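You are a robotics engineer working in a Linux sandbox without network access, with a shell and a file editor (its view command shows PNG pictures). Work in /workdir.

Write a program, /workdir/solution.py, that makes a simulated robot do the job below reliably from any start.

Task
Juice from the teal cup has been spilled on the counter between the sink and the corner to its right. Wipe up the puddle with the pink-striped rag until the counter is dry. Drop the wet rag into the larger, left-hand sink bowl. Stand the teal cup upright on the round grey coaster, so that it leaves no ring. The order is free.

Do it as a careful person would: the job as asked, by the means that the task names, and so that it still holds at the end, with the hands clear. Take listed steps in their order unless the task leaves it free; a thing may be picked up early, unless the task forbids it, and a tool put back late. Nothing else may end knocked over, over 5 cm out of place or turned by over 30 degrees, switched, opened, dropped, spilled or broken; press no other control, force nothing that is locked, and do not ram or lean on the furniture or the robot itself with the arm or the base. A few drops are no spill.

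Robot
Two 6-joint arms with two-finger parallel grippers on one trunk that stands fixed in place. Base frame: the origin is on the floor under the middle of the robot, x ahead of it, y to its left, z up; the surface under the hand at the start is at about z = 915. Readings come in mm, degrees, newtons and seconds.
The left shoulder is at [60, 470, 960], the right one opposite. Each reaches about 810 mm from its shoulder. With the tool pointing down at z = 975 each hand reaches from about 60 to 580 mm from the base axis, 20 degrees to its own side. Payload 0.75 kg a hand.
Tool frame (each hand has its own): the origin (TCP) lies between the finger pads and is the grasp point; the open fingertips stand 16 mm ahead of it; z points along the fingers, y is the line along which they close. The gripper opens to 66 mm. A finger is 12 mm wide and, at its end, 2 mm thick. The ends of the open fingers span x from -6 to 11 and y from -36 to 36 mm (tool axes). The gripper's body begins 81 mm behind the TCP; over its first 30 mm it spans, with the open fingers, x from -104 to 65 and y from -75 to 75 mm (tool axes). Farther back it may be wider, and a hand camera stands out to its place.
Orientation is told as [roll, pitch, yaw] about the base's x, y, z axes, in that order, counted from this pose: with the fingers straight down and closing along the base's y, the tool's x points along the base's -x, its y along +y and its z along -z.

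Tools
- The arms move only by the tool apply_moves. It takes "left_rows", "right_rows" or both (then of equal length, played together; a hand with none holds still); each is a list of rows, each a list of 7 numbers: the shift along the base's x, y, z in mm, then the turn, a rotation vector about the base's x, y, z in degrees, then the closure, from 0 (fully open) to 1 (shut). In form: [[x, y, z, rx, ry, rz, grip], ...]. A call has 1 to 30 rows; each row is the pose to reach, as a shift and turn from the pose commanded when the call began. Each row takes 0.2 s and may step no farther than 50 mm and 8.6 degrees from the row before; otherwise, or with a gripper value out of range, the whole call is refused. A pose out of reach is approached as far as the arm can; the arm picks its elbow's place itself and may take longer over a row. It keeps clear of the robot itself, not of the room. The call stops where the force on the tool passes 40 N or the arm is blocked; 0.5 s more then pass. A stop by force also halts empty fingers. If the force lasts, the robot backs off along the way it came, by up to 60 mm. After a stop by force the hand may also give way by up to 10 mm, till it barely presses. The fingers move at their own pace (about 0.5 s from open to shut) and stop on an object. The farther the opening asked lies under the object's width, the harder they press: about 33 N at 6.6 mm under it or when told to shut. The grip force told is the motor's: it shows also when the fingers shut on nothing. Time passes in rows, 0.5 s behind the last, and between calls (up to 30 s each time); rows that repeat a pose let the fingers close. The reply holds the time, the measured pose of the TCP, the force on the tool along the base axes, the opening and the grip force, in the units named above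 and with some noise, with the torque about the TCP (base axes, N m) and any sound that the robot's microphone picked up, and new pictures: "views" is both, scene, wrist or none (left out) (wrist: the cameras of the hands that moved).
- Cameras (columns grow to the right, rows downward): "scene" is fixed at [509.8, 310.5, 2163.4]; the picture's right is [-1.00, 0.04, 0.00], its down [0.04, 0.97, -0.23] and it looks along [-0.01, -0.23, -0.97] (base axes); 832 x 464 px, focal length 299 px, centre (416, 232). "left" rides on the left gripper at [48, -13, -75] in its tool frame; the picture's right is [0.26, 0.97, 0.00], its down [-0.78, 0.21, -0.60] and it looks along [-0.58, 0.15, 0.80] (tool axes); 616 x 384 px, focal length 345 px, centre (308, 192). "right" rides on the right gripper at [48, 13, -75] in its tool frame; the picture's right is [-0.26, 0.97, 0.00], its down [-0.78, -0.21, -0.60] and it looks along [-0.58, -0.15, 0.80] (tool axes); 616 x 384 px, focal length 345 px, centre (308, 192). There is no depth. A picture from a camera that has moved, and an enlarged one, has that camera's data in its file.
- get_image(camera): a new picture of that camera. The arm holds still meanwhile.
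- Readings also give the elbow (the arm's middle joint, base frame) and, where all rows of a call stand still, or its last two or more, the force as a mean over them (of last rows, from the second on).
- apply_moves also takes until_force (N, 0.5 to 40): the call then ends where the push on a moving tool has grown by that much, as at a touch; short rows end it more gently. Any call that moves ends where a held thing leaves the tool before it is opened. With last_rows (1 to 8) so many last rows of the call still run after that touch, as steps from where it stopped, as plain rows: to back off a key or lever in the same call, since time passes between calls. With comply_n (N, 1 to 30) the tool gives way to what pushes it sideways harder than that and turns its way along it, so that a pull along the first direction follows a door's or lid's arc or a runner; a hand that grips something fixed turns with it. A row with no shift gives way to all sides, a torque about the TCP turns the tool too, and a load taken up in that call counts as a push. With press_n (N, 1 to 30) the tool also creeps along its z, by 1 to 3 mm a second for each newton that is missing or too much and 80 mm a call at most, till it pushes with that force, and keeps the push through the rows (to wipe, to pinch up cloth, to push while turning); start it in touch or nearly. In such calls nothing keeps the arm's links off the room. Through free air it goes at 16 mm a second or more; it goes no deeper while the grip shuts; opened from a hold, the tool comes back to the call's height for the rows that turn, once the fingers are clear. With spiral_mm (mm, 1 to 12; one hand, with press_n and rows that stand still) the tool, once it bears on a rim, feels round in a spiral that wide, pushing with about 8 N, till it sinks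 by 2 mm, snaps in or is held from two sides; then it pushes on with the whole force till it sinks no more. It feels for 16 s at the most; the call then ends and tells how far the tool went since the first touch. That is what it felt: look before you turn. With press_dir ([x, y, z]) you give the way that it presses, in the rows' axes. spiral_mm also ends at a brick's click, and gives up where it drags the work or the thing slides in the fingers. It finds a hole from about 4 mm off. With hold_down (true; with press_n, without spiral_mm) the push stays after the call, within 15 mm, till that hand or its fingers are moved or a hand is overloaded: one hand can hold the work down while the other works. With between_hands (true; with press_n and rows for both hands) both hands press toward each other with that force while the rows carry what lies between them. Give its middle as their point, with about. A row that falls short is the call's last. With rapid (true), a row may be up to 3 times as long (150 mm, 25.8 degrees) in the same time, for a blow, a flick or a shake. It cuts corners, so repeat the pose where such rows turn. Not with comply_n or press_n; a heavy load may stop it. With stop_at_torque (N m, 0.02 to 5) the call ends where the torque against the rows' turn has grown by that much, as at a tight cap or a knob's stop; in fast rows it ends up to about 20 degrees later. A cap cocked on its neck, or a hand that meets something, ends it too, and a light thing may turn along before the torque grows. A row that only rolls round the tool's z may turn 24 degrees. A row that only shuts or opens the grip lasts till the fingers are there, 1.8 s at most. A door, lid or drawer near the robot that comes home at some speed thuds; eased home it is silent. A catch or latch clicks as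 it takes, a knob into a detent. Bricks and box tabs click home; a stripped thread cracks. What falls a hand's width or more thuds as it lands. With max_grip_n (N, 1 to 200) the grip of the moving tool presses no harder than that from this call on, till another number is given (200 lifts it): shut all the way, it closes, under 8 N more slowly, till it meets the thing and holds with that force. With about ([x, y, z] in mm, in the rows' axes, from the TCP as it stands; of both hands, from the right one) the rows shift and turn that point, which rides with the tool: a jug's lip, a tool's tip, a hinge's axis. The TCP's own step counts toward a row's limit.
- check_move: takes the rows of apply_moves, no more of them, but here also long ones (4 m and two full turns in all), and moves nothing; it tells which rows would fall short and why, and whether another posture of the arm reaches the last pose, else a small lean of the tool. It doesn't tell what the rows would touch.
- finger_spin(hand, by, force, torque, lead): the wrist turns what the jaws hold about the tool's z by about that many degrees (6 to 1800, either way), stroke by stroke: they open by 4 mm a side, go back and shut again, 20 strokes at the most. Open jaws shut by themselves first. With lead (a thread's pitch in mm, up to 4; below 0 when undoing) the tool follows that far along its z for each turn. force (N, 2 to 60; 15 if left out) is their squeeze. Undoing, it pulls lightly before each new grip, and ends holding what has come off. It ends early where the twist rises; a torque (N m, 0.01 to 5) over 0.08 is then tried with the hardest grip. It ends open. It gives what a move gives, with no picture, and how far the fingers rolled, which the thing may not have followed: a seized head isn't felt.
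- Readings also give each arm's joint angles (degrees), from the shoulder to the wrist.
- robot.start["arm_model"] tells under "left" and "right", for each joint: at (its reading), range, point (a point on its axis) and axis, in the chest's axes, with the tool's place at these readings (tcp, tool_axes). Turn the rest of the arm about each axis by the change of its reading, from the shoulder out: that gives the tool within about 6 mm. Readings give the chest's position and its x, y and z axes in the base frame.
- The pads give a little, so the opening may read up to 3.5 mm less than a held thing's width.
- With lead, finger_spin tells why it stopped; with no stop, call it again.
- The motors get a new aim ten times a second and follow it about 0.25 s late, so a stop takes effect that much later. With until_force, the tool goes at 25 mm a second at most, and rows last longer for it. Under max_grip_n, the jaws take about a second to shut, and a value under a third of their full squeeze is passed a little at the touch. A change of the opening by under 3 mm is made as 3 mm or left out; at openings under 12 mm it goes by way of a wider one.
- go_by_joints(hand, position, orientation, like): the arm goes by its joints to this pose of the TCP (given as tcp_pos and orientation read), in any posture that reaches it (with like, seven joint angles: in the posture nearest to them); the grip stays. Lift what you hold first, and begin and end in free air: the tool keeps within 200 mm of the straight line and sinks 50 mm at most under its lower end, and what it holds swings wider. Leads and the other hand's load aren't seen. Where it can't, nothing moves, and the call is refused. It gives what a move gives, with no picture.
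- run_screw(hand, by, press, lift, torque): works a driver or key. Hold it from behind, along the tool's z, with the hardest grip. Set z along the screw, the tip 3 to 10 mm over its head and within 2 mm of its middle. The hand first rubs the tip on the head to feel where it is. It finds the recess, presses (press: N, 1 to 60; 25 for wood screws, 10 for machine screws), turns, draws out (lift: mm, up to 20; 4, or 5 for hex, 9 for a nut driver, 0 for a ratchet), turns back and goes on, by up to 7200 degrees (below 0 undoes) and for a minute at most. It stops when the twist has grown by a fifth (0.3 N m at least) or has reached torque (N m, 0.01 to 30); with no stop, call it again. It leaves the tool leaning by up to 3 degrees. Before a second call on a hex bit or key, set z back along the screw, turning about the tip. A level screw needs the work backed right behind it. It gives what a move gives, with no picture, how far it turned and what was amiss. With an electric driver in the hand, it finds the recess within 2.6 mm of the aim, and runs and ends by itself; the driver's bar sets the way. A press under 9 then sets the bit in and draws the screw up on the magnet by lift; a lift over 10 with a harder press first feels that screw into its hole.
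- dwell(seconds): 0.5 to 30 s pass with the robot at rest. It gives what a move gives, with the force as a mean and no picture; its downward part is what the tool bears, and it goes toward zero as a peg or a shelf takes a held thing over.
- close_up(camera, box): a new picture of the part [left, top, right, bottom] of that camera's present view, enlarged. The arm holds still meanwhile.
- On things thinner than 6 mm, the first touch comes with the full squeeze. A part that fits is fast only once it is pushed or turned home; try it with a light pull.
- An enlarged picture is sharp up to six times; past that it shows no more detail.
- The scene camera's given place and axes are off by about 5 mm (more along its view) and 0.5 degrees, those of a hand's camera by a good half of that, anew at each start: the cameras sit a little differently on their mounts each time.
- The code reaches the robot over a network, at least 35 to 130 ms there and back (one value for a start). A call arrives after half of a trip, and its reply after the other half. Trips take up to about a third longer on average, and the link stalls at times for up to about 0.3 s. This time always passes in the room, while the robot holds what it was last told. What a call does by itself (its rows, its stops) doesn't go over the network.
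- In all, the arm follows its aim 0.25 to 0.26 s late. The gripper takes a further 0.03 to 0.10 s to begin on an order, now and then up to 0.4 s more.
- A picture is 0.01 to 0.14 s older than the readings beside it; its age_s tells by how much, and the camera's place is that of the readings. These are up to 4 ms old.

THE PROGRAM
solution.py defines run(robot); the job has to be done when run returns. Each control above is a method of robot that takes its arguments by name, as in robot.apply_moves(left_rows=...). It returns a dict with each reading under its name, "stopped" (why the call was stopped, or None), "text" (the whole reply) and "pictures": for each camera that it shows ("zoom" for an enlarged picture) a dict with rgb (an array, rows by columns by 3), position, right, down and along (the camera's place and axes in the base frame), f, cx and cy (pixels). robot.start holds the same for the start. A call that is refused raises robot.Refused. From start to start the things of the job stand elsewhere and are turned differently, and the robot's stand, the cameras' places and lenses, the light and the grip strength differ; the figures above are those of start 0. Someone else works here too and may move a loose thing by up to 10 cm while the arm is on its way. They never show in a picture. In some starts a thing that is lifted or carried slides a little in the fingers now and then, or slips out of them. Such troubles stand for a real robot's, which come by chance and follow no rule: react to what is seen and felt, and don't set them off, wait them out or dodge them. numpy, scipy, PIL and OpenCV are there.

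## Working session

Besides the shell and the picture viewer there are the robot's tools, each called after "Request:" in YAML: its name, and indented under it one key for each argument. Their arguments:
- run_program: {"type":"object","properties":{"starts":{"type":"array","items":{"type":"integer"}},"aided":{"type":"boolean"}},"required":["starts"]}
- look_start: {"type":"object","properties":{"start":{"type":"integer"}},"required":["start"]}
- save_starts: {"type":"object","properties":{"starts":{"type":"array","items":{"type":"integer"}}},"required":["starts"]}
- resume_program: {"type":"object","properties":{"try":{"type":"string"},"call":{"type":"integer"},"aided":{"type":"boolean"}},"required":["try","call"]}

Start 0 reads:
t: 0.0
left_tcp_pos: [396.8, 470.5, 1129.2]
left_orientation: [-0.1, 0.6, -0.1]
left_force: [0.1, -0.2, 0.4]
left_torque: [-0.02, -0.02, 0.01]
left_opening: 65.9
left_grip_force: 0.0
left_joint angles: [-0.1, -2.4, 0.0, 79.6, 0.1, 103.5, -0.2]
left_elbow: [107.1, 469.9, 1261.9]
right_tcp_pos: [359.9, -389.2, 1133.4]
right_orientation: [-0.1, 0.5, 0.1]
right_force: [0.0, -0.5, 0.2]
right_torque: [-0.01, 0.04, 0.02]
right_opening: 65.9
right_grip_force: 0.0
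right_joint angles: [15.1, -7.4, 0.0, 84.3, 0.0, 103.7, 14.9]
right_elbow: [80.0, -465.1, 1265.1]
chest position: [0.2, 0.2, 960.0]
chest axes: [[1.0, 0.0, 0.0], [0.0, 1.0, 0.0], [0.0, 0.0, 1.0]]
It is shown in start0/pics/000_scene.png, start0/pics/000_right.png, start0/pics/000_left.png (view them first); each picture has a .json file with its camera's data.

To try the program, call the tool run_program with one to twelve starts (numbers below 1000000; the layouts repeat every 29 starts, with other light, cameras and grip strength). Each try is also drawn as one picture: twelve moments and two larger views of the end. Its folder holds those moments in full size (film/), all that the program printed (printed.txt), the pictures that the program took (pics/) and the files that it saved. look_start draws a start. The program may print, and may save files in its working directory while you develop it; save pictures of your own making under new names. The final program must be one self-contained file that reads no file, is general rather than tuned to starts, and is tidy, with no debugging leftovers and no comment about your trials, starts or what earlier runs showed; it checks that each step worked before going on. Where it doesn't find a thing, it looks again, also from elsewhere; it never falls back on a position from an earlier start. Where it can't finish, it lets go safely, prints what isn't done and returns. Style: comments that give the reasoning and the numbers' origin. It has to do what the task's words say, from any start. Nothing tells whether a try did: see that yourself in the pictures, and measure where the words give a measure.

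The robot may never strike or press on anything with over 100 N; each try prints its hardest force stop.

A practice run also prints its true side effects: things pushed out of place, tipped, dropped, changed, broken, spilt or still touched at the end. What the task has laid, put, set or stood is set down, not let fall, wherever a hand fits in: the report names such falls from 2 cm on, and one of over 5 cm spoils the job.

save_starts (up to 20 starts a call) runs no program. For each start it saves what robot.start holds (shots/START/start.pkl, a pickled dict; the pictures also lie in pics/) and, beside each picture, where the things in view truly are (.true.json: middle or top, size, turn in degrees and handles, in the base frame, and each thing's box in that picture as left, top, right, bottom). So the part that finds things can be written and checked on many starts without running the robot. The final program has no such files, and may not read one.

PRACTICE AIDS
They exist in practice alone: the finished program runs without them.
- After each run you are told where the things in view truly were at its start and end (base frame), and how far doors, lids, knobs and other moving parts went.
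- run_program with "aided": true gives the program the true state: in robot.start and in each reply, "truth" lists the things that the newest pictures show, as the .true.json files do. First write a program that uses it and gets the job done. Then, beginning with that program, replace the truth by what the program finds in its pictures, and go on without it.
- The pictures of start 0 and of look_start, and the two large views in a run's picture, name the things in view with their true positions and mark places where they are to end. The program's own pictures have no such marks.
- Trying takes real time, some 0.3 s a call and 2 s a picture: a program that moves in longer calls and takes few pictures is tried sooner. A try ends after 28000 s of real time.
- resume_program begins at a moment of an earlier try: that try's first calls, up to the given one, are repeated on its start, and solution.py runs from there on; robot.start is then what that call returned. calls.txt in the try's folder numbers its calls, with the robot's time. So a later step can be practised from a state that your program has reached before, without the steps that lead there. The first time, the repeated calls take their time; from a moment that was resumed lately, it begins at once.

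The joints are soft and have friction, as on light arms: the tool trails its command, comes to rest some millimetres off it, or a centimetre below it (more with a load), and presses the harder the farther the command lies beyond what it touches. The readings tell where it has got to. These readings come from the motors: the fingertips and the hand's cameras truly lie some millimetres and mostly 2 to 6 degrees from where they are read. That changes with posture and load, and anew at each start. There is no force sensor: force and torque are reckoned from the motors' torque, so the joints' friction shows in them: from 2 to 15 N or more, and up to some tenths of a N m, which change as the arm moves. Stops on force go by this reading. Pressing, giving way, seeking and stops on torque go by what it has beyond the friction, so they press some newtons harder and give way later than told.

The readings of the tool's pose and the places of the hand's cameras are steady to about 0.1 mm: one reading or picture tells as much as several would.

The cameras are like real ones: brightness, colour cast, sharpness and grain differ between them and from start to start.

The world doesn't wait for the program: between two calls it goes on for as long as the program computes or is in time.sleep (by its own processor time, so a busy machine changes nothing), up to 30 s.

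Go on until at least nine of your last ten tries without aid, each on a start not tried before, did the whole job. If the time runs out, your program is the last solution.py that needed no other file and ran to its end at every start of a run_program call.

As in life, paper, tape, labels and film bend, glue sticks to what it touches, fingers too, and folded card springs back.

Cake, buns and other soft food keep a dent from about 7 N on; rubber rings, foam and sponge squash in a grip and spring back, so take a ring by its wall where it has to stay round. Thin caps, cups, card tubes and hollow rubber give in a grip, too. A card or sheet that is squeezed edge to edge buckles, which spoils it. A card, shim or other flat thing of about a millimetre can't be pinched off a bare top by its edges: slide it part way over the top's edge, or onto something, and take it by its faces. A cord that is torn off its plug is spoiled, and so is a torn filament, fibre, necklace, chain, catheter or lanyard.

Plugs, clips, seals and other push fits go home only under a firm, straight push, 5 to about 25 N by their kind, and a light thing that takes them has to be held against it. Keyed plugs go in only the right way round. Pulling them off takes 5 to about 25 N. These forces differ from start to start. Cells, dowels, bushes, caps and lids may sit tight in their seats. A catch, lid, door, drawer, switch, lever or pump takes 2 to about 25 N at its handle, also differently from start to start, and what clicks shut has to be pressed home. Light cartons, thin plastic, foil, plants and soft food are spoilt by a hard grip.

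```bash
cd /workdir; ls -laR . | head -50; cat start0/pics/*.json; nproc; free -g; python3 -V
```

```text
.:
total 16
drwxr-xr-x  4 agent agent 4096 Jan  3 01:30 .
drwxr-xr-x 22 root  root  4096 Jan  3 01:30 ..
drwxr-xr-x  2 agent agent 4096 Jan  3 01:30 pics
drwxr-xr-x  3 agent agent 4096 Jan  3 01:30 start0

./pics:
total 8
drwxr-xr-x 2 agent agent 4096 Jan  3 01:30 .
drwxr-xr-x 4 agent agent 4096 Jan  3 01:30 ..

./start0:
total 12
drwxr-xr-x 3 agent agent 4096 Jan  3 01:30 .
drwxr-xr-x 4 agent agent 4096 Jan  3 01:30 ..
drwxr-xr-x 2 agent agent 4096 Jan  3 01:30 pics

./start0/pics:
total 1172
drwxr-xr-x 2 agent agent   4096 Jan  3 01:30 .
drwxr-xr-x 3 agent agent   4096 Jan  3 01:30 ..
-rw-r--r-- 1 agent agent    196 Jan  1  1970 000_left.json
-rw-r--r-- 1 agent agent 285090 Jan  1  1970 000_left.png
-rw-r--r-- 1 agent agent    199 Jan  1  1970 000_right.json
-rw-r--r-- 1 agent agent 297286 Jan  1  1970 000_right.png
-rw-r--r-- 1 agent agent    195 Jan  1  1970 000_scene.json
-rw-r--r-- 1 agent agent 590792 Jan  1  1970 000_scene.png
{"position": [349.7, 459.1, 1205.3], "right": [-0.2535, 0.9674, -0.0001], "down": [0.7823, 0.2051, 0.5881], "along": [0.5689, 0.149, -0.8088], "f": 344.7, "cx": 308.0, "cy": 192.0, "age_s": 0.087}{"position": [311.9, -378.3, 1209.0], "right": [0.2553, 0.9669, -0.0057], "down": [0.7806, -0.2027, 0.5913], "along": [0.5705, -0.1554, -0.8064], "f": 344.7, "cx": 308.0, "cy": 192.0, "age_s": 0.073}{"position": [509.8, 310.5, 2163.4], "right": [-0.9991, 0.0421, 0.0], "down": [0.041, 0.9722, -0.2303], "along": [-0.0097, -0.2301, -0.9731], "f": 298.8, "cx": 416.0, "cy": 232.0, "age_s": 0.078}2
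               total        used        free      shared  buff/cache   available
Mem:               3           0           3           0           0           3
Swap:              0           0           0
Python 3.13.15
```

View /workdir/start0/pics/000_scene.png

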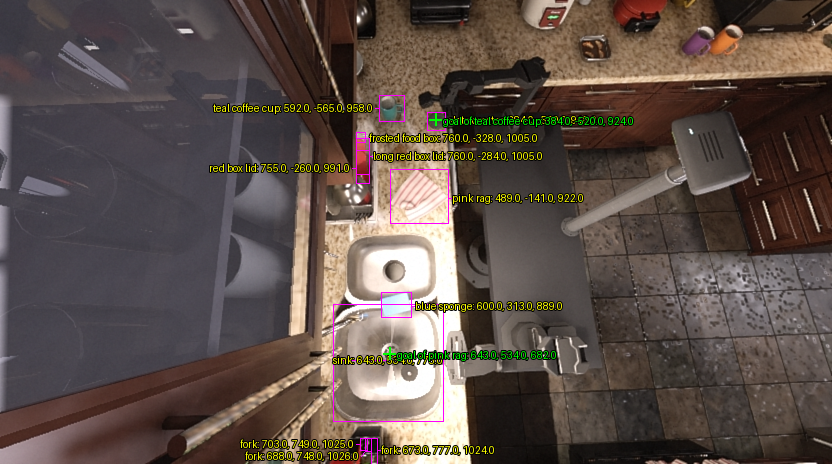

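View /workdir/start0/pics/000_right.png

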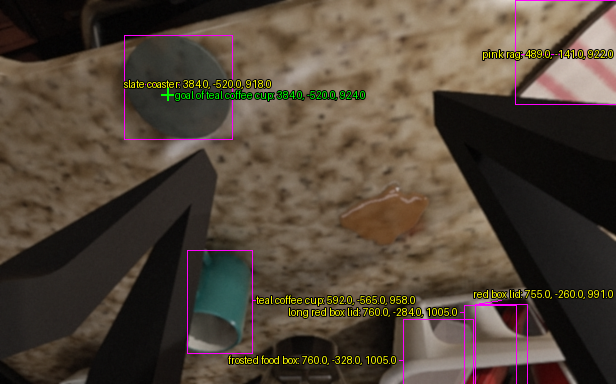

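View /workdir/start0/pics/000_left.png

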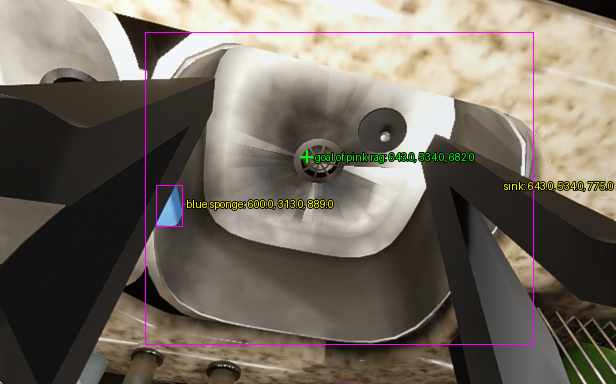

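Request:
save_starts:
  starts: [0,1,2,3,4,5,6,7,8,9,10,11,12,13,14,15,16,17,18,19]

```text
shots/0: start.pkl, pics/000_scene.true.json, pics/000_right.true.json, pics/000_left.true.json
shots/1: start.pkl, pics/000_scene.true.json, pics/000_right.true.json, pics/000_left.true.json
shots/2: start.pkl, pics/000_scene.true.json, pics/000_right.true.json, pics/000_left.true.json
shots/3: start.pkl, pics/000_scene.true.json, pics/000_right.true.json, pics/000_left.true.json
shots/4: start.pkl, pics/000_scene.true.json, pics/000_right.true.json, pics/000_left.true.json
shots/5: start.pkl, pics/000_scene.true.json, pics/000_right.true.json, pics/000_left.true.json
shots/6: start.pkl, pics/000_scene.true.json, pics/000_right.true.json, pics/000_left.true.json
shots/7: start.pkl, pics/000_scene.true.json, pics/000_right.true.json, pics/000_left.true.json
shots/8: start.pkl, pics/000_scene.true.json, pics/000_right.true.json, pics/000_left.true.json
shots/9: start.pkl, pics/000_scene.true.json, pics/000_right.true.json, pics/000_left.true.json
shots/10: start.pkl, pics/000_scene.true.json, pics/000_right.true.json, pics/000_left.true.json
shots/11: start.pkl, pics/000_scene.true.json, pics/000_right.true.json, pics/000_left.true.json
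shots/12: start.pkl, pics/000_scene.true.json, pics/000_right.true.json, pics/000_left.true.json
shots/13: start.pkl, pics/000_scene.true.json, pics/000_right.true.json, pics/000_left.true.json
shots/14: start.pkl, pics/000_scene.true.json, pics/000_right.true.json, pics/000_left.true.json
shots/15: start.pkl, pics/000_scene.true.json, pics/000_right.true.json, pics/000_left.true.json
shots/16: start.pkl, pics/000_scene.true.json, pics/000_right.true.json, pics/000_left.true.json
shots/17: start.pkl, pics/000_scene.true.json, pics/000_right.true.json, pics/000_left.true.json
shots/18: start.pkl, pics/000_scene.true.json, pics/000_right.true.json, pics/000_left.true.json
shots/19: start.pkl, pics/000_scene.true.json, pics/000_right.true.json, pics/000_left.true.json
```

Request:
look_start:
  start: 1

```text
t: 0.0
left_tcp_pos: [396.1, 470.7, 1094.4]
left_orientation: [0.0, 0.7, 0.0]
left_force: [-0.6, -0.7, -0.4]
left_torque: [-0.01, -0.05, 0.02]
left_opening: 65.9
left_grip_force: 0.1
left_joint angles: [-0.2, -3.7, 0.0, 87.7, 0.0, 96.6, -0.2]
left_elbow: [100.0, 469.9, 1263.1]
right_tcp_pos: [316.2, -274.5, 1098.9]
right_orientation: [-0.2, 0.4, 0.1]
right_force: [1.0, 0.5, -0.8]
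right_torque: [-0.03, 0.03, -0.03]
right_opening: 65.9
right_grip_force: 0.1
right_joint angles: [37.3, -6.4, 0.0, 89.9, 0.1, 97.0, 37.2]
right_elbow: [81.1, -453.9, 1265.0]
chest position: [0.0, 0.1, 960.0]
chest axes: [[1.0, 0.0, 0.0], [0.0, 1.0, 0.0], [0.0, 0.0, 1.0]]
pictures: runs/002_start1/pics/000_scene.png, runs/002_start1/pics/000_right.png, runs/002_start1/pics/000_left.png
```

```bash
cd /workdir; ls shots/0 shots/0/pics; cat shots/0/pics/000_scene.true.json; echo; cat shots/0/pics/000_right.true.json; echo; python3 -c "
import pickle
d=pickle.load(open('shots/0/start.pkl','rb'))
for k,v in d.items():
    if k=='pictures':
        for c,p in v.items(): print(c,{a:(b if a!='rgb' else b.shape) for a,b in p.items()})
    else: print(k,repr(v))
"; pip list 2>/dev/null
```

```text
shots/0:
pics
start.pkl

shots/0/pics:
000_left.json
000_left.png
000_left.true.json
000_right.json
000_right.png
000_right.true.json
000_scene.json
000_scene.png
000_scene.true.json
{"time_s": 0.0, "things": [{"name": "pink rag", "centre": [489.0, -141.0, 922.0], "corners": [[613.0, -119.0, 918.0], [526.0, -26.0, 920.0], [357.0, -130.0, 919.0], [492.0, -276.0, 919.0]], "top_z": 945.0, "own_corners": [[526.0, -26.0, 920.0], [613.0, -119.0, 918.0], [492.0, -276.0, 919.0], [357.0, -130.0, 919.0]], "lies_open": 0.86, "box": [390, 169, 448, 223]}, {"name": "sink", "centre": [643.0, 534.0, 775.0], "size": [423.0, 438.0, 200.0], "yaw": -90.0, "tilt": 0, "foot_top_z": [675.0, 875.0], "box": [333, 304, 443, 421]}, {"name": "teal coffee cup", "centre": [592.0, -565.0, 958.0], "size": [110.0, 74.0, 85.0], "yaw": 179.0, "tilt": 0, "foot_top_z": [915.0, 1000.0], "handles": [[544.0, -564.0, 960.0]], "box": [379, 95, 404, 121]}, {"name": "slate coaster", "centre": [384.0, -520.0, 918.0], "size": [90.0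, 90.0, 6.0], "yaw": -56.0, "tilt": 0, "foot_top_z": [915.0, 921.0], "box": [427, 112, 445, 130]}, {"name": "blue sponge", "centre": [600.0, 313.0, 889.0], "corners": [[662.0, 290.0, 891.0], [647.0, 359.0, 890.0], [538.0, 336.0, 887.0], [553.0, 267.0, 888.0]], "top_z": 903.0, "box": [381, 292, 411, 317]}, {"name": "fork", "centre": [688.0, 748.0, 1026.0], "size": [190.0, 22.0, 3.0], "yaw": -90.0, "tilt": 90, "foot_top_z": [930.0, 1121.0], "box": [365, 438, 371, 451]}, {"name": "fork", "centre": [703.0, 749.0, 1025.0], "size": [190.0, 22.0, 3.0], "yaw": -90.0, "tilt": 90, "foot_top_z": [930.0, 1121.0], "box": [360, 438, 367, 450]}, {"name": "frosted food box", "centre": [760.0, -328.0, 1005.0], "size": [170.0, 110.0, 50.0], "yaw": -90.0, "tilt": 50, "foot_top_z": [924.0, 1087.0], "box": [356, 132, 365, 142]}, {"name": "fork", "centre": [673.0, 777.0, 1024.0], "size": [190.0, 22.0, 3.0], "yaw": 90.0, "tilt": 90, "foot_top_z": [929.0, 1118.0], "box": [371, 438, 377, 464]}, {"name": "long red box lid", "centre": [760.0, -284.0, 1005.0], "size": [190.0, 120.0, 8.0], "yaw": -90.0, "tilt": 47, "foot_top_z": [933.0, 1078.0], "box": [356, 138, 369, 174]}, {"name": "red box lid", "centre": [755.0, -260.0, 991.0], "size": [150.0, 110.0, 8.0], "yaw": -90.0, "tilt": 47, "foot_top_z": [933.0, 1049.0], "box": [356, 150, 369, 183]}]}
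{"time_s": 0.0, "things": [{"name": "pink rag", "centre": [489.0, -141.0, 922.0], "corners": [[613.0, -119.0, 918.0], [526.0, -26.0, 920.0], [357.0, -130.0, 919.0], [492.0, -276.0, 919.0]], "top_z": 945.0, "own_corners": [[526.0, -26.0, 920.0], [613.0, -119.0, 918.0], [492.0, -276.0, 919.0], [357.0, -130.0, 919.0]], "lies_open": 0.86, "box": [515, 0, 616, 104]}, {"name": "sink", "centre": [643.0, 534.0, 775.0], "size": [423.0, 438.0, 200.0], "yaw": -90.0, "tilt": 0, "foot_top_z": [675.0, 875.0]}, {"name": "teal coffee cup", "centre": [592.0, -565.0, 958.0], "size": [110.0, 74.0, 85.0], "yaw": 179.0, "tilt": 0, "foot_top_z": [915.0, 1000.0], "handles": [[544.0, -564.0, 960.0]], "box": [187, 250, 252, 353]}, {"name": "slate coaster", "centre": [384.0, -520.0, 918.0], "size": [90.0, 90.0, 6.0], "yaw": -56.0, "tilt": 0, "foot_top_z": [915.0, 921.0], "box": [124, 35, 232, 139]}, {"name": "blue sponge", "centre": [600.0, 313.0, 889.0], "corners": [[662.0, 290.0, 891.0], [647.0, 359.0, 890.0], [538.0, 336.0, 887.0], [553.0, 267.0, 888.0]], "top_z": 903.0}, {"name": "fork", "centre": [688.0, 748.0, 1026.0], "size": [190.0, 22.0, 3.0], "yaw": -90.0, "tilt": 90, "foot_top_z": [930.0, 1121.0]}, {"name": "fork", "centre": [703.0, 749.0, 1025.0], "size": [190.0, 22.0, 3.0], "yaw": -90.0, "tilt": 90, "foot_top_z": [930.0, 1121.0]}, {"name": "frosted food box", "centre": [760.0, -328.0, 1005.0], "size": [170.0, 110.0, 50.0], "yaw": -90.0, "tilt": 50, "foot_top_z": [924.0, 1087.0], "box": [403, 319, 473, 384]}, {"name": "fork", "centre": [673.0, 777.0, 1024.0], "size": [190.0, 22.0, 3.0], "yaw": 90.0, "tilt": 90, "foot_top_z": [929.0, 1118.0]}, {"name": "long red box lid", "centre": [760.0, -284.0, 1005.0], "size": [190.0, 120.0, 8.0], "yaw": -90.0, "tilt": 47, "foot_top_z": [933.0, 1078.0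], "box": [464, 305, 516, 384]}, {"name": "red box lid", "centre": [755.0, -260.0, 991.0], "size": [150.0, 110.0, 8.0], "yaw": -90.0, "tilt": 47, "foot_top_z": [933.0, 1049.0], "box": [475, 304, 527, 384]}]}
stopped None
text 't: 0.0\nleft_tcp_pos: [396.8, 470.5, 1129.2]\nleft_orientation: [-0.1, 0.6, -0.1]\nleft_force: [0.1, -0.2, 0.4]\nleft_torque: [-0.02, -0.02, 0.01]\nleft_opening: 65.9\nleft_grip_force: 0.0\nleft_joint angles: [-0.1, -2.4, 0.0, 79.6, 0.1, 103.5, -0.2]\nleft_elbow: [107.1, 469.9, 1261.9]\nright_tcp_pos: [359.9, -389.2, 1133.4]\nright_orientation: [-0.1, 0.5, 0.1]\nright_force: [0.0, -0.5, 0.2]\nright_torque: [-0.01, 0.04, 0.02]\nright_opening: 65.9\nright_grip_force: 0.0\nright_joint angles: [15.1, -7.4, 0.0, 84.3, 0.0, 103.7, 14.9]\nright_elbow: [80.0, -465.1, 1265.1]\nchest position: [0.2, 0.2, 960.0]\nchest axes: [[1.0, 0.0, 0.0], [0.0, 1.0, 0.0], [0.0, 0.0, 1.0]]'
t 0.0
left_tcp_pos [396.8, 470.5, 1129.2]
left_orientation [-0.1, 0.6, -0.1]
left_force [0.1, -0.2, 0.4]
left_torque [-0.02, -0.02, 0.01]
left_opening 65.9
left_grip_force 0.0
left_joint angles [-0.1, -2.4, 0.0, 79.6, 0.1, 103.5, -0.2]
left_elbow [107.1, 469.9, 1261.9]
right_tcp_pos [359.9, -389.2, 1133.4]
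right_orientation [-0.1, 0.5, 0.1]
right_force [0.0, -0.5, 0.2]
right_torque [-0.01, 0.04, 0.02]
right_opening 65.9
right_grip_force 0.0
right_joint angles [15.1, -7.4, 0.0, 84.3, 0.0, 103.7, 14.9]
right_elbow [80.0, -465.1, 1265.1]
chest position [0.2, 0.2, 960.0]
chest axes [[1.0, 0.0, 0.0], [0.0, 1.0, 0.0], [0.0, 0.0, 1.0]]
scene {'position': array([ 509.8,  310.5, 2163.4]), 'right': array([-0.9991,  0.0421,  0.    ]), 'down': array([ 0.041 ,  0.9722, -0.2303]), 'along': array([-0.0097, -0.2301, -0.9731]), 'f': 298.8, 'cx': 416.0, 'cy': 232.0, 'age_s': 0.078, 'rgb': (464, 832, 3)}
right {'position': array([ 311.9, -378.3, 1209. ]), 'right': array([ 0.2553,  0.9669, -0.0057]), 'down': array([ 0.7806, -0.2027,  0.5913]), 'along': array([ 0.5705, -0.1554, -0.8064]), 'f': 344.7, 'cx': 308.0, 'cy': 192.0, 'age_s': 0.073, 'rgb': (384, 616, 3)}
left {'position': array([ 349.7,  459.1, 1205.3]), 'right': array([-2.535e-01,  9.674e-01, -1.000e-04]), 'down': array([0.7823, 0.2051, 0.5881]), 'along': array([ 0.5689,  0.149 , -0.8088]), 'f': 344.7, 'cx': 308.0, 'cy': 192.0, 'age_s': 0.087, 'rgb': (384, 616, 3)}
arm_model {'left': {'at': [-0.12, -2.42, 0.0, 79.58, 0.06, 103.53, -0.22], 'range': [[-175.0, 175.0], [-104.0, 70.0], [0.0, 0.0], [2.0, 178.0], [-175.0, 175.0], [-105.0, 126.0], [-175.0, 175.0]], 'point': [[60.0, 470.0, -48.0], [60.0, 470.0, 0.0], [60.0, 470.0, 0.0], [106.8, 470.1, 302.3], [301.8, 470.5, 346.7], [399.3, 470.7, 368.9], [398.1, 470.6, 264.2]], 'axis': [[0.0, 0.0, -1.0], [-0.0022, 1.0, 0.0], [0.0, 0.0, 0.0], [-0.0022, 1.0, 0.0], [-0.975, -0.0021, -0.2223], [-0.0019, 1.0, -0.0011], [0.0119, 0.0011, 0.9999]], 'slides': [False, False, False, False, False, False, False], 'tcp': [397.0, 470.5, 169.2], 'tool_axes': [[-0.9999, 0.0012, 0.0111], [0.0012, 1.0, -0.0011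], [-0.0111, -0.0011, -0.9999]]}, 'right': {'at': [15.06, -7.42, 0.0, 84.32, 0.02, 103.66, 14.91], 'range': [[-175.0, 175.0], [-104.0, 70.0], [0.0, 0.0], [2.0, 178.0], [-175.0, 175.0], [-105.0, 126.0], [-175.0, 175.0]], 'point': [[60.0, -470.0, -48.1], [60.0, -470.0, 0.0], [60.0, -470.0, 0.0], [79.6, -464.7, 305.2], [267.7, -414.1, 350.5], [361.7, -388.8, 373.2], [360.7, -389.0, 268.5]], 'axis': [[0.0, 0.0, 1.0], [-0.2599, 0.9656, 0.0], [0.0, 0.0, 0.0], [-0.2599, 0.9656, 0.0], [0.9405, 0.2531, 0.2267], [-0.2599, 0.9656, 0.0003], [-0.0095, -0.0022, -1.0]], 'slides': [False, False, False, False, False, False, False], 'tcp': [359.9, -389.2, 173.5], 'tool_axes': [[-1.0, -0.002, 0.0087], [-0.002, 1.0, -0.0022], [-0.0087, -0.0022, -1.0]]}}
```

View /workdir/runs/002_start1/pics/000_scene.png

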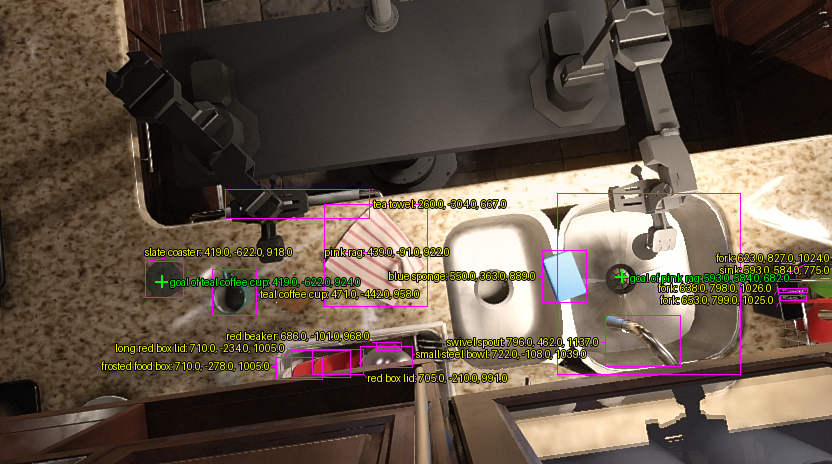

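View /workdir/runs/002_start1/pics/000_right.png

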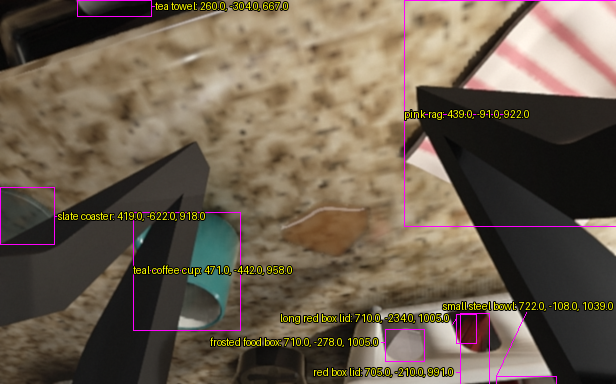

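Request:
save_starts:
  starts: [20,21,22,23,24,25,26,27,28,29,30,31,32,33,34,35,36,37,38,39]

```text
shots/20: start.pkl, pics/000_scene.true.json, pics/000_right.true.json, pics/000_left.true.json
shots/21: start.pkl, pics/000_scene.true.json, pics/000_right.true.json, pics/000_left.true.json
shots/22: start.pkl, pics/000_scene.true.json, pics/000_right.true.json, pics/000_left.true.json
shots/23: start.pkl, pics/000_scene.true.json, pics/000_right.true.json, pics/000_left.true.json
shots/24: start.pkl, pics/000_scene.true.json, pics/000_right.true.json, pics/000_left.true.json
shots/25: start.pkl, pics/000_scene.true.json, pics/000_right.true.json, pics/000_left.true.json
shots/26: start.pkl, pics/000_scene.true.json, pics/000_right.true.json, pics/000_left.true.json
shots/27: start.pkl, pics/000_scene.true.json, pics/000_right.true.json, pics/000_left.true.json
shots/28: start.pkl, pics/000_scene.true.json, pics/000_right.true.json, pics/000_left.true.json
shots/29: start.pkl, pics/000_scene.true.json, pics/000_right.true.json, pics/000_left.true.json
shots/30: start.pkl, pics/000_scene.true.json, pics/000_right.true.json, pics/000_left.true.json
shots/31: start.pkl, pics/000_scene.true.json, pics/000_right.true.json, pics/000_left.true.json
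shots/32: start.pkl, pics/000_scene.true.json, pics/000_right.true.json, pics/000_left.true.json
shots/33: start.pkl, pics/000_scene.true.json, pics/000_right.true.json, pics/000_left.true.json
shots/34: start.pkl, pics/000_scene.true.json, pics/000_right.true.json, pics/000_left.true.json
shots/35: start.pkl, pics/000_scene.true.json, pics/000_right.true.json, pics/000_left.true.json
shots/36: start.pkl, pics/000_scene.true.json, pics/000_right.true.json, pics/000_left.true.json
shots/37: start.pkl, pics/000_scene.true.json, pics/000_right.true.json, pics/000_left.true.json
shots/38: start.pkl, pics/000_scene.true.json, pics/000_right.true.json, pics/000_left.true.json
shots/39: start.pkl, pics/000_scene.true.json, pics/000_right.true.json, pics/000_left.true.json
```

```bash
cd /workdir; mkdir -p dev; cat > dev/summ.py <<'E'
import pickle, json, numpy as np, glob, os
from PIL import Image
np.set_printoptions(precision=2, suppress=True)
ids=sorted(int(x) for x in os.listdir('shots'))
for s in ids:
    d=pickle.load(open(f'shots/{s}/start.pkl','rb'))
    T={}
    for c in ('scene','right','left'):
        for t in json.load(open(f'shots/{s}/pics/000_{c}.true.json'))['things']: T.setdefault(t['name'],t)
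    g=lambda n: T.get(n,{}).get('centre')
    p=d['pictures']['scene']
    cup=T.get('teal coffee cup',{})
    print(s,'sink',g('sink'),T['sink']['yaw'],'rag',g('pink rag'),T['pink rag'].get('top_z'),'cup',g('teal coffee cup'),cup.get('yaw'),cup.get('tilt'),cup.get('size'),'coas',g('slate coaster'),'R',d['right_tcp_pos'],'cam',p['position'],p['f'])
E
python3 dev/summ.py
```

```text
0 sink [643.0, 534.0, 775.0] -90.0 rag [489.0, -141.0, 922.0] 945.0 cup [592.0, -565.0, 958.0] 179.0 0 [110.0, 74.0, 85.0] coas [384.0, -520.0, 918.0] R [359.9, -389.2, 1133.4] cam [ 509.8  310.5 2163.4] 298.8
1 sink [593.0, 584.0, 775.0] -90.0 rag [439.0, -91.0, 922.0] 945.0 cup [471.0, -442.0, 958.0] -169.0 0 [110.0, 74.0, 85.0] coas [419.0, -622.0, 918.0] R [316.2, -274.5, 1098.9] cam [ 481.2   -3.9 2235.9] 534.5
2 sink [543.0, 634.0, 775.0] -90.0 rag [389.0, -41.0, 922.0] 945.0 cup [522.0, -573.0, 958.0] 0.0 0 [110.0, 74.0, 85.0] coas [461.0, -388.0, 918.0] R [360.6, -270.6, 1097.8] cam [ 205.4  108.  2222.8] 554.7
3 sink [543.0, 634.0, 775.0] -90.0 rag [389.0, -41.0, 922.0] 945.0 cup [453.0, -466.0, 958.0] 51.0 0 [110.0, 74.0, 85.0] coas [301.0, -401.0, 918.0] R [300.4, -188.6, 1097.6] cam [  50.4 -194.7 2127.4] 431.0
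4 sink [593.0, 584.0, 775.0] -90.0 rag [439.0, -91.0, 922.0] 945.0 cup [546.0, -557.0, 958.0] -59.0 0 [110.0, 74.0, 85.0] coas [374.0, -352.0, 918.0] R [308.0, -284.0, 1167.8] cam [ 364.4  124.  2221.7] 605.5
5 sink [543.0, 634.0, 775.0] -90.0 rag [389.0, -41.0, 922.0] 945.0 cup [465.0, -537.0, 958.0] 82.0 0 [110.0, 74.0, 85.0] coas [280.0, -567.0, 918.0] R [333.5, -333.4, 1099.4] cam [ 161.4 -317.4 2160.7] 368.9
6 sink [593.0, 634.0, 775.0] -90.0 rag [439.0, -41.0, 922.0] 945.0 cup [547.0, -515.0, 958.0] -3.0 0 [110.0, 74.0, 85.0] coas [410.0, -401.0, 918.0] R [281.1, -215.4, 1122.3] cam [ 470.   518.4 2117.1] 318.5
7 sink [543.0, 634.0, 775.0] -90.0 rag [389.0, -41.0, 922.0] 945.0 cup [490.0, -511.0, 958.0] -70.0 0 [110.0, 74.0, 85.0] coas [371.0, -447.0, 918.0] R [339.5, -245.1, 1099.0] cam [ 389.7 -314.4 2146. ] 316.1
8 sink [593.0, 634.0, 775.0] -90.0 rag [439.0, -41.0, 922.0] 945.0 cup [529.0, -548.0, 958.0] -111.0 0 [110.0, 74.0, 85.0] coas [388.0, -390.0, 918.0] R [331.3, -255.6, 1120.6] cam [ 386.7 -344.4 2161.3] 314.3
9 sink [543.0, 634.0, 775.0] -90.0 rag [389.0, -41.0, 922.0] 945.0 cup [475.0, -581.0, 958.0] -82.0 0 [110.0, 74.0, 85.0] coas [383.0, -403.0, 918.0] R [355.2, -299.0, 1098.3] cam [ 190.1 -283.4 2182.2] 406.8
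10 sink [543.0, 534.0, 775.0] -90.0 rag [389.0, -141.0, 922.0] 945.0 cup [480.0, -531.0, 958.0] 56.0 0 [110.0, 74.0, 85.0] coas [317.0, -616.0, 918.0] R [303.0, -369.4, 1164.2] cam [ 340.2 -449.1 2134.1] 323.5
11 sink [543.0, 634.0, 775.0] -90.0 rag [389.0, -41.0, 922.0] 945.0 cup [434.0, -513.0, 958.0] -30.0 0 [110.0, 74.0, 85.0] coas [365.0, -374.0, 918.0] R [310.5, -281.2, 1149.2] cam [ 372.2 -358.6 2114.5] 318.8
12 sink [593.0, 634.0, 775.0] -90.0 rag [439.0, -41.0, 922.0] 945.0 cup [552.0, -546.0, 958.0] 39.0 0 [110.0, 74.0, 85.0] coas [404.0, -489.0, 918.0] R [340.1, -244.1, 1098.6] cam [ 286.1 -202.2 2204. ] 410.5
13 sink [543.0, 634.0, 775.0] -90.0 rag [389.0, -41.0, 922.0] 945.0 cup [503.0, -601.0, 958.0] -103.0 0 [110.0, 74.0, 85.0] coas [357.0, -396.0, 918.0] R [292.3, -201.2, 1150.7] cam [ 424.5   52.8 2261.8] 530.9
14 sink [593.0, 634.0, 775.0] -90.0 rag [439.0, -41.0, 922.0] 945.0 cup [564.0, -456.0, 958.0] 99.0 0 [110.0, 74.0, 85.0] coas [331.0, -442.0, 918.0] R [369.4, -281.3, 1098.3] cam [ 411.3 -298.8 2126.8] 320.3
15 sink [543.0, 634.0, 775.0] -90.0 rag [389.0, -41.0, 922.0] 945.0 cup [495.0, -538.0, 958.0] 173.0 0 [110.0, 74.0, 85.0] coas [366.0, -539.0, 918.0] R [373.3, -395.1, 1098.6] cam [ 295.1 -326.2 2149.2] 347.8
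16 sink [543.0, 634.0, 775.0] -90.0 rag [389.0, -41.0, 922.0] 945.0 cup [520.0, -550.0, 958.0] 71.0 0 [110.0, 74.0, 85.0] coas [317.0, -492.0, 918.0] R [297.4, -295.0, 1137.0] cam [ 182.9 -232.1 2200.7] 395.2
17 sink [543.0, 634.0, 775.0] -90.0 rag [389.0, -41.0, 922.0] 945.0 cup [480.0, -512.0, 958.0] -94.0 0 [110.0, 74.0, 85.0] coas [335.0, -442.0, 918.0] R [294.9, -196.1, 1097.9] cam [ 393.9   14.2 2210.6] 352.4
18 sink [593.0, 634.0, 775.0] -90.0 rag [439.0, -41.0, 922.0] 945.0 cup [477.0, -513.0, 958.0] -37.0 0 [110.0, 74.0, 85.0] coas [423.0, -388.0, 918.0] R [333.8, -252.5, 1098.1] cam [ 229.2  -90.4 2176. ] 430.9
19 sink [543.0, 634.0, 775.0] -90.0 rag [389.0, -41.0, 922.0] 945.0 cup [476.0, -560.0, 958.0] 89.0 0 [110.0, 74.0, 85.0] coas [332.0, -504.0, 918.0] R [273.6, -224.8, 1164.9] cam [ 358.6 -190.1 2211.3] 306.6
20 sink [543.0, 634.0, 775.0] -90.0 rag [389.0, -41.0, 922.0] 945.0 cup [509.0, -482.0, 958.0] -92.0 0 [110.0, 74.0, 85.0] coas [343.0, -395.0, 918.0] R [336.6, -248.2, 1098.7] cam [ 174.6 -286.7 2123.1] 406.9
21 sink [543.0, 634.0, 775.0] -90.0 rag [389.0, -41.0, 922.0] 945.0 cup [460.0, -439.0, 958.0] -51.0 0 [110.0, 74.0, 85.0] coas [288.0, -560.0, 918.0] R [298.4, -293.7, 1161.2] cam [ 146.8  493.  2136.2] 353.7
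22 sink [593.0, 634.0, 775.0] -90.0 rag [439.0, -41.0, 922.0] 945.0 cup [510.0, -527.0, 958.0] 74.0 0 [110.0, 74.0, 85.0] coas [383.0, -485.0, 918.0] R [301.9, -290.7, 1169.8] cam [ 428.6   15.1 2219.1] 330.7
23 sink [543.0, 634.0, 775.0] -90.0 rag [389.0, -41.0, 922.0] 945.0 cup [473.0, -373.0, 958.0] 173.0 0 [110.0, 74.0, 85.0] coas [345.0, -570.0, 918.0] R [309.2, -282.5, 1137.1] cam [ 328.1  231.4 2221.9] 304.8
24 sink [543.0, 634.0, 775.0] -90.0 rag [389.0, -41.0, 922.0] 945.0 cup [519.0, -385.0, 958.0] -82.0 0 [110.0, 74.0, 85.0] coas [394.0, -383.0, 918.0] R [276.5, -222.7, 1136.2] cam [ 195.9   12.2 2127.6] 472.6
25 sink [543.0, 634.0, 775.0] -90.0 rag [389.0, -41.0, 922.0] 945.0 cup [471.0, -409.0, 958.0] 70.0 0 [110.0, 74.0, 85.0] coas [279.0, -388.0, 918.0] R [336.1, -249.5, 1098.7] cam [ 436.6 -289.2 2082.5] 334.3
26 sink [543.0, 634.0, 775.0] -90.0 rag [389.0, -41.0, 922.0] 945.0 cup [446.0, -513.0, 958.0] 165.0 0 [110.0, 74.0, 85.0] coas [285.0, -324.0, 918.0] R [325.1, -263.7, 1099.0] cam [ 200.   326.7 2181.6] 399.1
27 sink [543.0, 634.0, 775.0] -90.0 rag [389.0, -41.0, 922.0] 945.0 cup [508.0, -523.0, 958.0] -95.0 0 [110.0, 74.0, 85.0] coas [369.0, -565.0, 918.0] R [362.8, -324.4, 1098.6] cam [ 408.9 -143.7 2208.6] 295.3
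28 sink [543.0, 634.0, 775.0] -90.0 rag [389.0, -41.0, 922.0] 945.0 cup [445.0, -589.0, 958.0] -145.0 0 [110.0, 74.0, 85.0] coas [348.0, -418.0, 918.0] R [343.1, -239.6, 1097.9] cam [ 116.3  -54.5 2227.5] 550.8
29 sink [643.0, 534.0, 775.0] -90.0 rag [489.0, -141.0, 922.0] 945.0 cup [592.0, -565.0, 958.0] 179.0 0 [110.0, 74.0, 85.0] coas [384.0, -520.0, 918.0] R [283.9, -308.2, 1175.7] cam [ 425.7 -137.2 2192.8] 372.1
30 sink [593.0, 584.0, 775.0] -90.0 rag [439.0, -91.0, 922.0] 945.0 cup [471.0, -442.0, 958.0] -169.0 0 [110.0, 74.0, 85.0] coas [419.0, -622.0, 918.0] R [297.1, -295.3, 1150.3] cam [ 361.9 -285.2 2199.6] 308.8
31 sink [543.0, 634.0, 775.0] -90.0 rag [389.0, -41.0, 922.0] 945.0 cup [522.0, -573.0, 958.0] 0.0 0 [110.0, 74.0, 85.0] coas [461.0, -388.0, 918.0] R [372.5, -350.1, 1098.2] cam [ 147.6  178.5 2207.9] 582.2
32 sink [543.0, 634.0, 775.0] -90.0 rag [389.0, -41.0, 922.0] 945.0 cup [453.0, -466.0, 958.0] 51.0 0 [110.0, 74.0, 85.0] coas [301.0, -401.0, 918.0] R [311.3, -280.1, 1148.3] cam [ 190.5  136.  2191.8] 569.4
33 sink [593.0, 584.0, 775.0] -90.0 rag [439.0, -91.0, 922.0] 945.0 cup [546.0, -557.0, 958.0] -59.0 0 [110.0, 74.0, 85.0] coas [374.0, -352.0, 918.0] R [392.1, -377.0, 1098.7] cam [ 302.3  -76.3 2218. ] 454.5
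34 sink [543.0, 634.0, 775.0] -90.0 rag [389.0, -41.0, 922.0] 945.0 cup [465.0, -537.0, 958.0] 82.0 0 [110.0, 74.0, 85.0] coas [280.0, -567.0, 918.0] R [280.3, -311.3, 1142.8] cam [ 316.9 -210.7 2202.1] 305.5
35 sink [593.0, 634.0, 775.0] -90.0 rag [439.0, -41.0, 922.0] 945.0 cup [547.0, -515.0, 958.0] -3.0 0 [110.0, 74.0, 85.0] coas [410.0, -401.0, 918.0] R [296.0, -194.4, 1125.8] cam [ 175.6 -192.6 2150.3] 440.3
36 sink [543.0, 634.0, 775.0] -90.0 rag [389.0, -41.0, 922.0] 945.0 cup [490.0, -511.0, 958.0] -70.0 0 [110.0, 74.0, 85.0] coas [371.0, -447.0, 918.0] R [282.5, -214.7, 1142.6] cam [ 247.  -347.3 2129.8] 393.8
37 sink [593.0, 634.0, 775.0] -90.0 rag [439.0, -41.0, 922.0] 945.0 cup [529.0, -548.0, 958.0] -111.0 0 [110.0, 74.0, 85.0] coas [388.0, -390.0, 918.0] R [300.2, -187.7, 1098.0] cam [ 224.6 -167.8 2201.5] 438.0
38 sink [543.0, 634.0, 775.0] -90.0 rag [389.0, -41.0, 922.0] 945.0 cup [475.0, -581.0, 958.0] -82.0 0 [110.0, 74.0, 85.0] coas [383.0, -403.0, 918.0] R [309.6, -282.1, 1149.2] cam [ 277.5  353.5 2200.3] 325.5
39 sink [543.0, 534.0, 775.0] -90.0 rag [389.0, -141.0, 922.0] 945.0 cup [480.0, -531.0, 958.0] 56.0 0 [110.0, 74.0, 85.0] coas [317.0, -616.0, 918.0] R [253.7, -333.1, 1189.5] cam [ 417.6 -292.4 2184.4] 335.6
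```

```bash
cd /workdir; cat > dev/mont.py <<'E'
import pickle, sys, numpy as np, cv2
from PIL import Image
def load(s): return pickle.load(open(f'/workdir/shots/{s}/start.pkl','rb'))
def grid(ims, cols):
    h=max(i.shape[0] for i in ims); w=max(i.shape[1] for i in ims)
    rows=(len(ims)+cols-1)//cols
    out=np.zeros((rows*h,cols*w,3),np.uint8)
    for k,i in enumerate(ims):
        r,c=divmod(k,cols); out[r*h:r*h+i.shape[0],c*w:c*w+i.shape[1]]=i
    return out
def lab(im,t):
    im=np.ascontiguousarray(im.copy()); cv2.putText(im,str(t),(4,18),0,0.6,(255,255,0),2); return im
def project(p,P):
    d=np.asarray(P,float)-p['position']
    z=d@p['along']
    return np.stack([p['cx']+p['f']*(d@p['right'])/z,p['cy']+p['f']*(d@p['down'])/z],-1)
def ortho(p,x0,x1,y0,y1,res,z=915):
    xs=np.arange(x1,x0,-res); ys=np.arange(y1,y0,-res)
    X,Y=np.meshgrid(xs,ys,indexing='ij')
    uv=project(p,np.stack([X,Y,np.full_like(X,z,dtype=float)],-1)).astype(np.float32)
    return cv2.remap(p['rgb'],uv[...,0]-.5,uv[...,1]-.5,cv2.INTER_CUBIC)
if __name__=='__main__':
    ims=[lab(load(s)['pictures']['right']['rgb'],s) for s in range(12)]
    Image.fromarray(grid(ims,3)).save('dev/m_right.png')
    ims=[lab(ortho(load(s)['pictures']['scene'],100,900,-900,900,2.5),s) for s in range(12)]
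    Image.fromarray(grid(ims,2)).save('dev/m_scene.png')
E
python3 dev/mont.py
```

```text
(no output)
```

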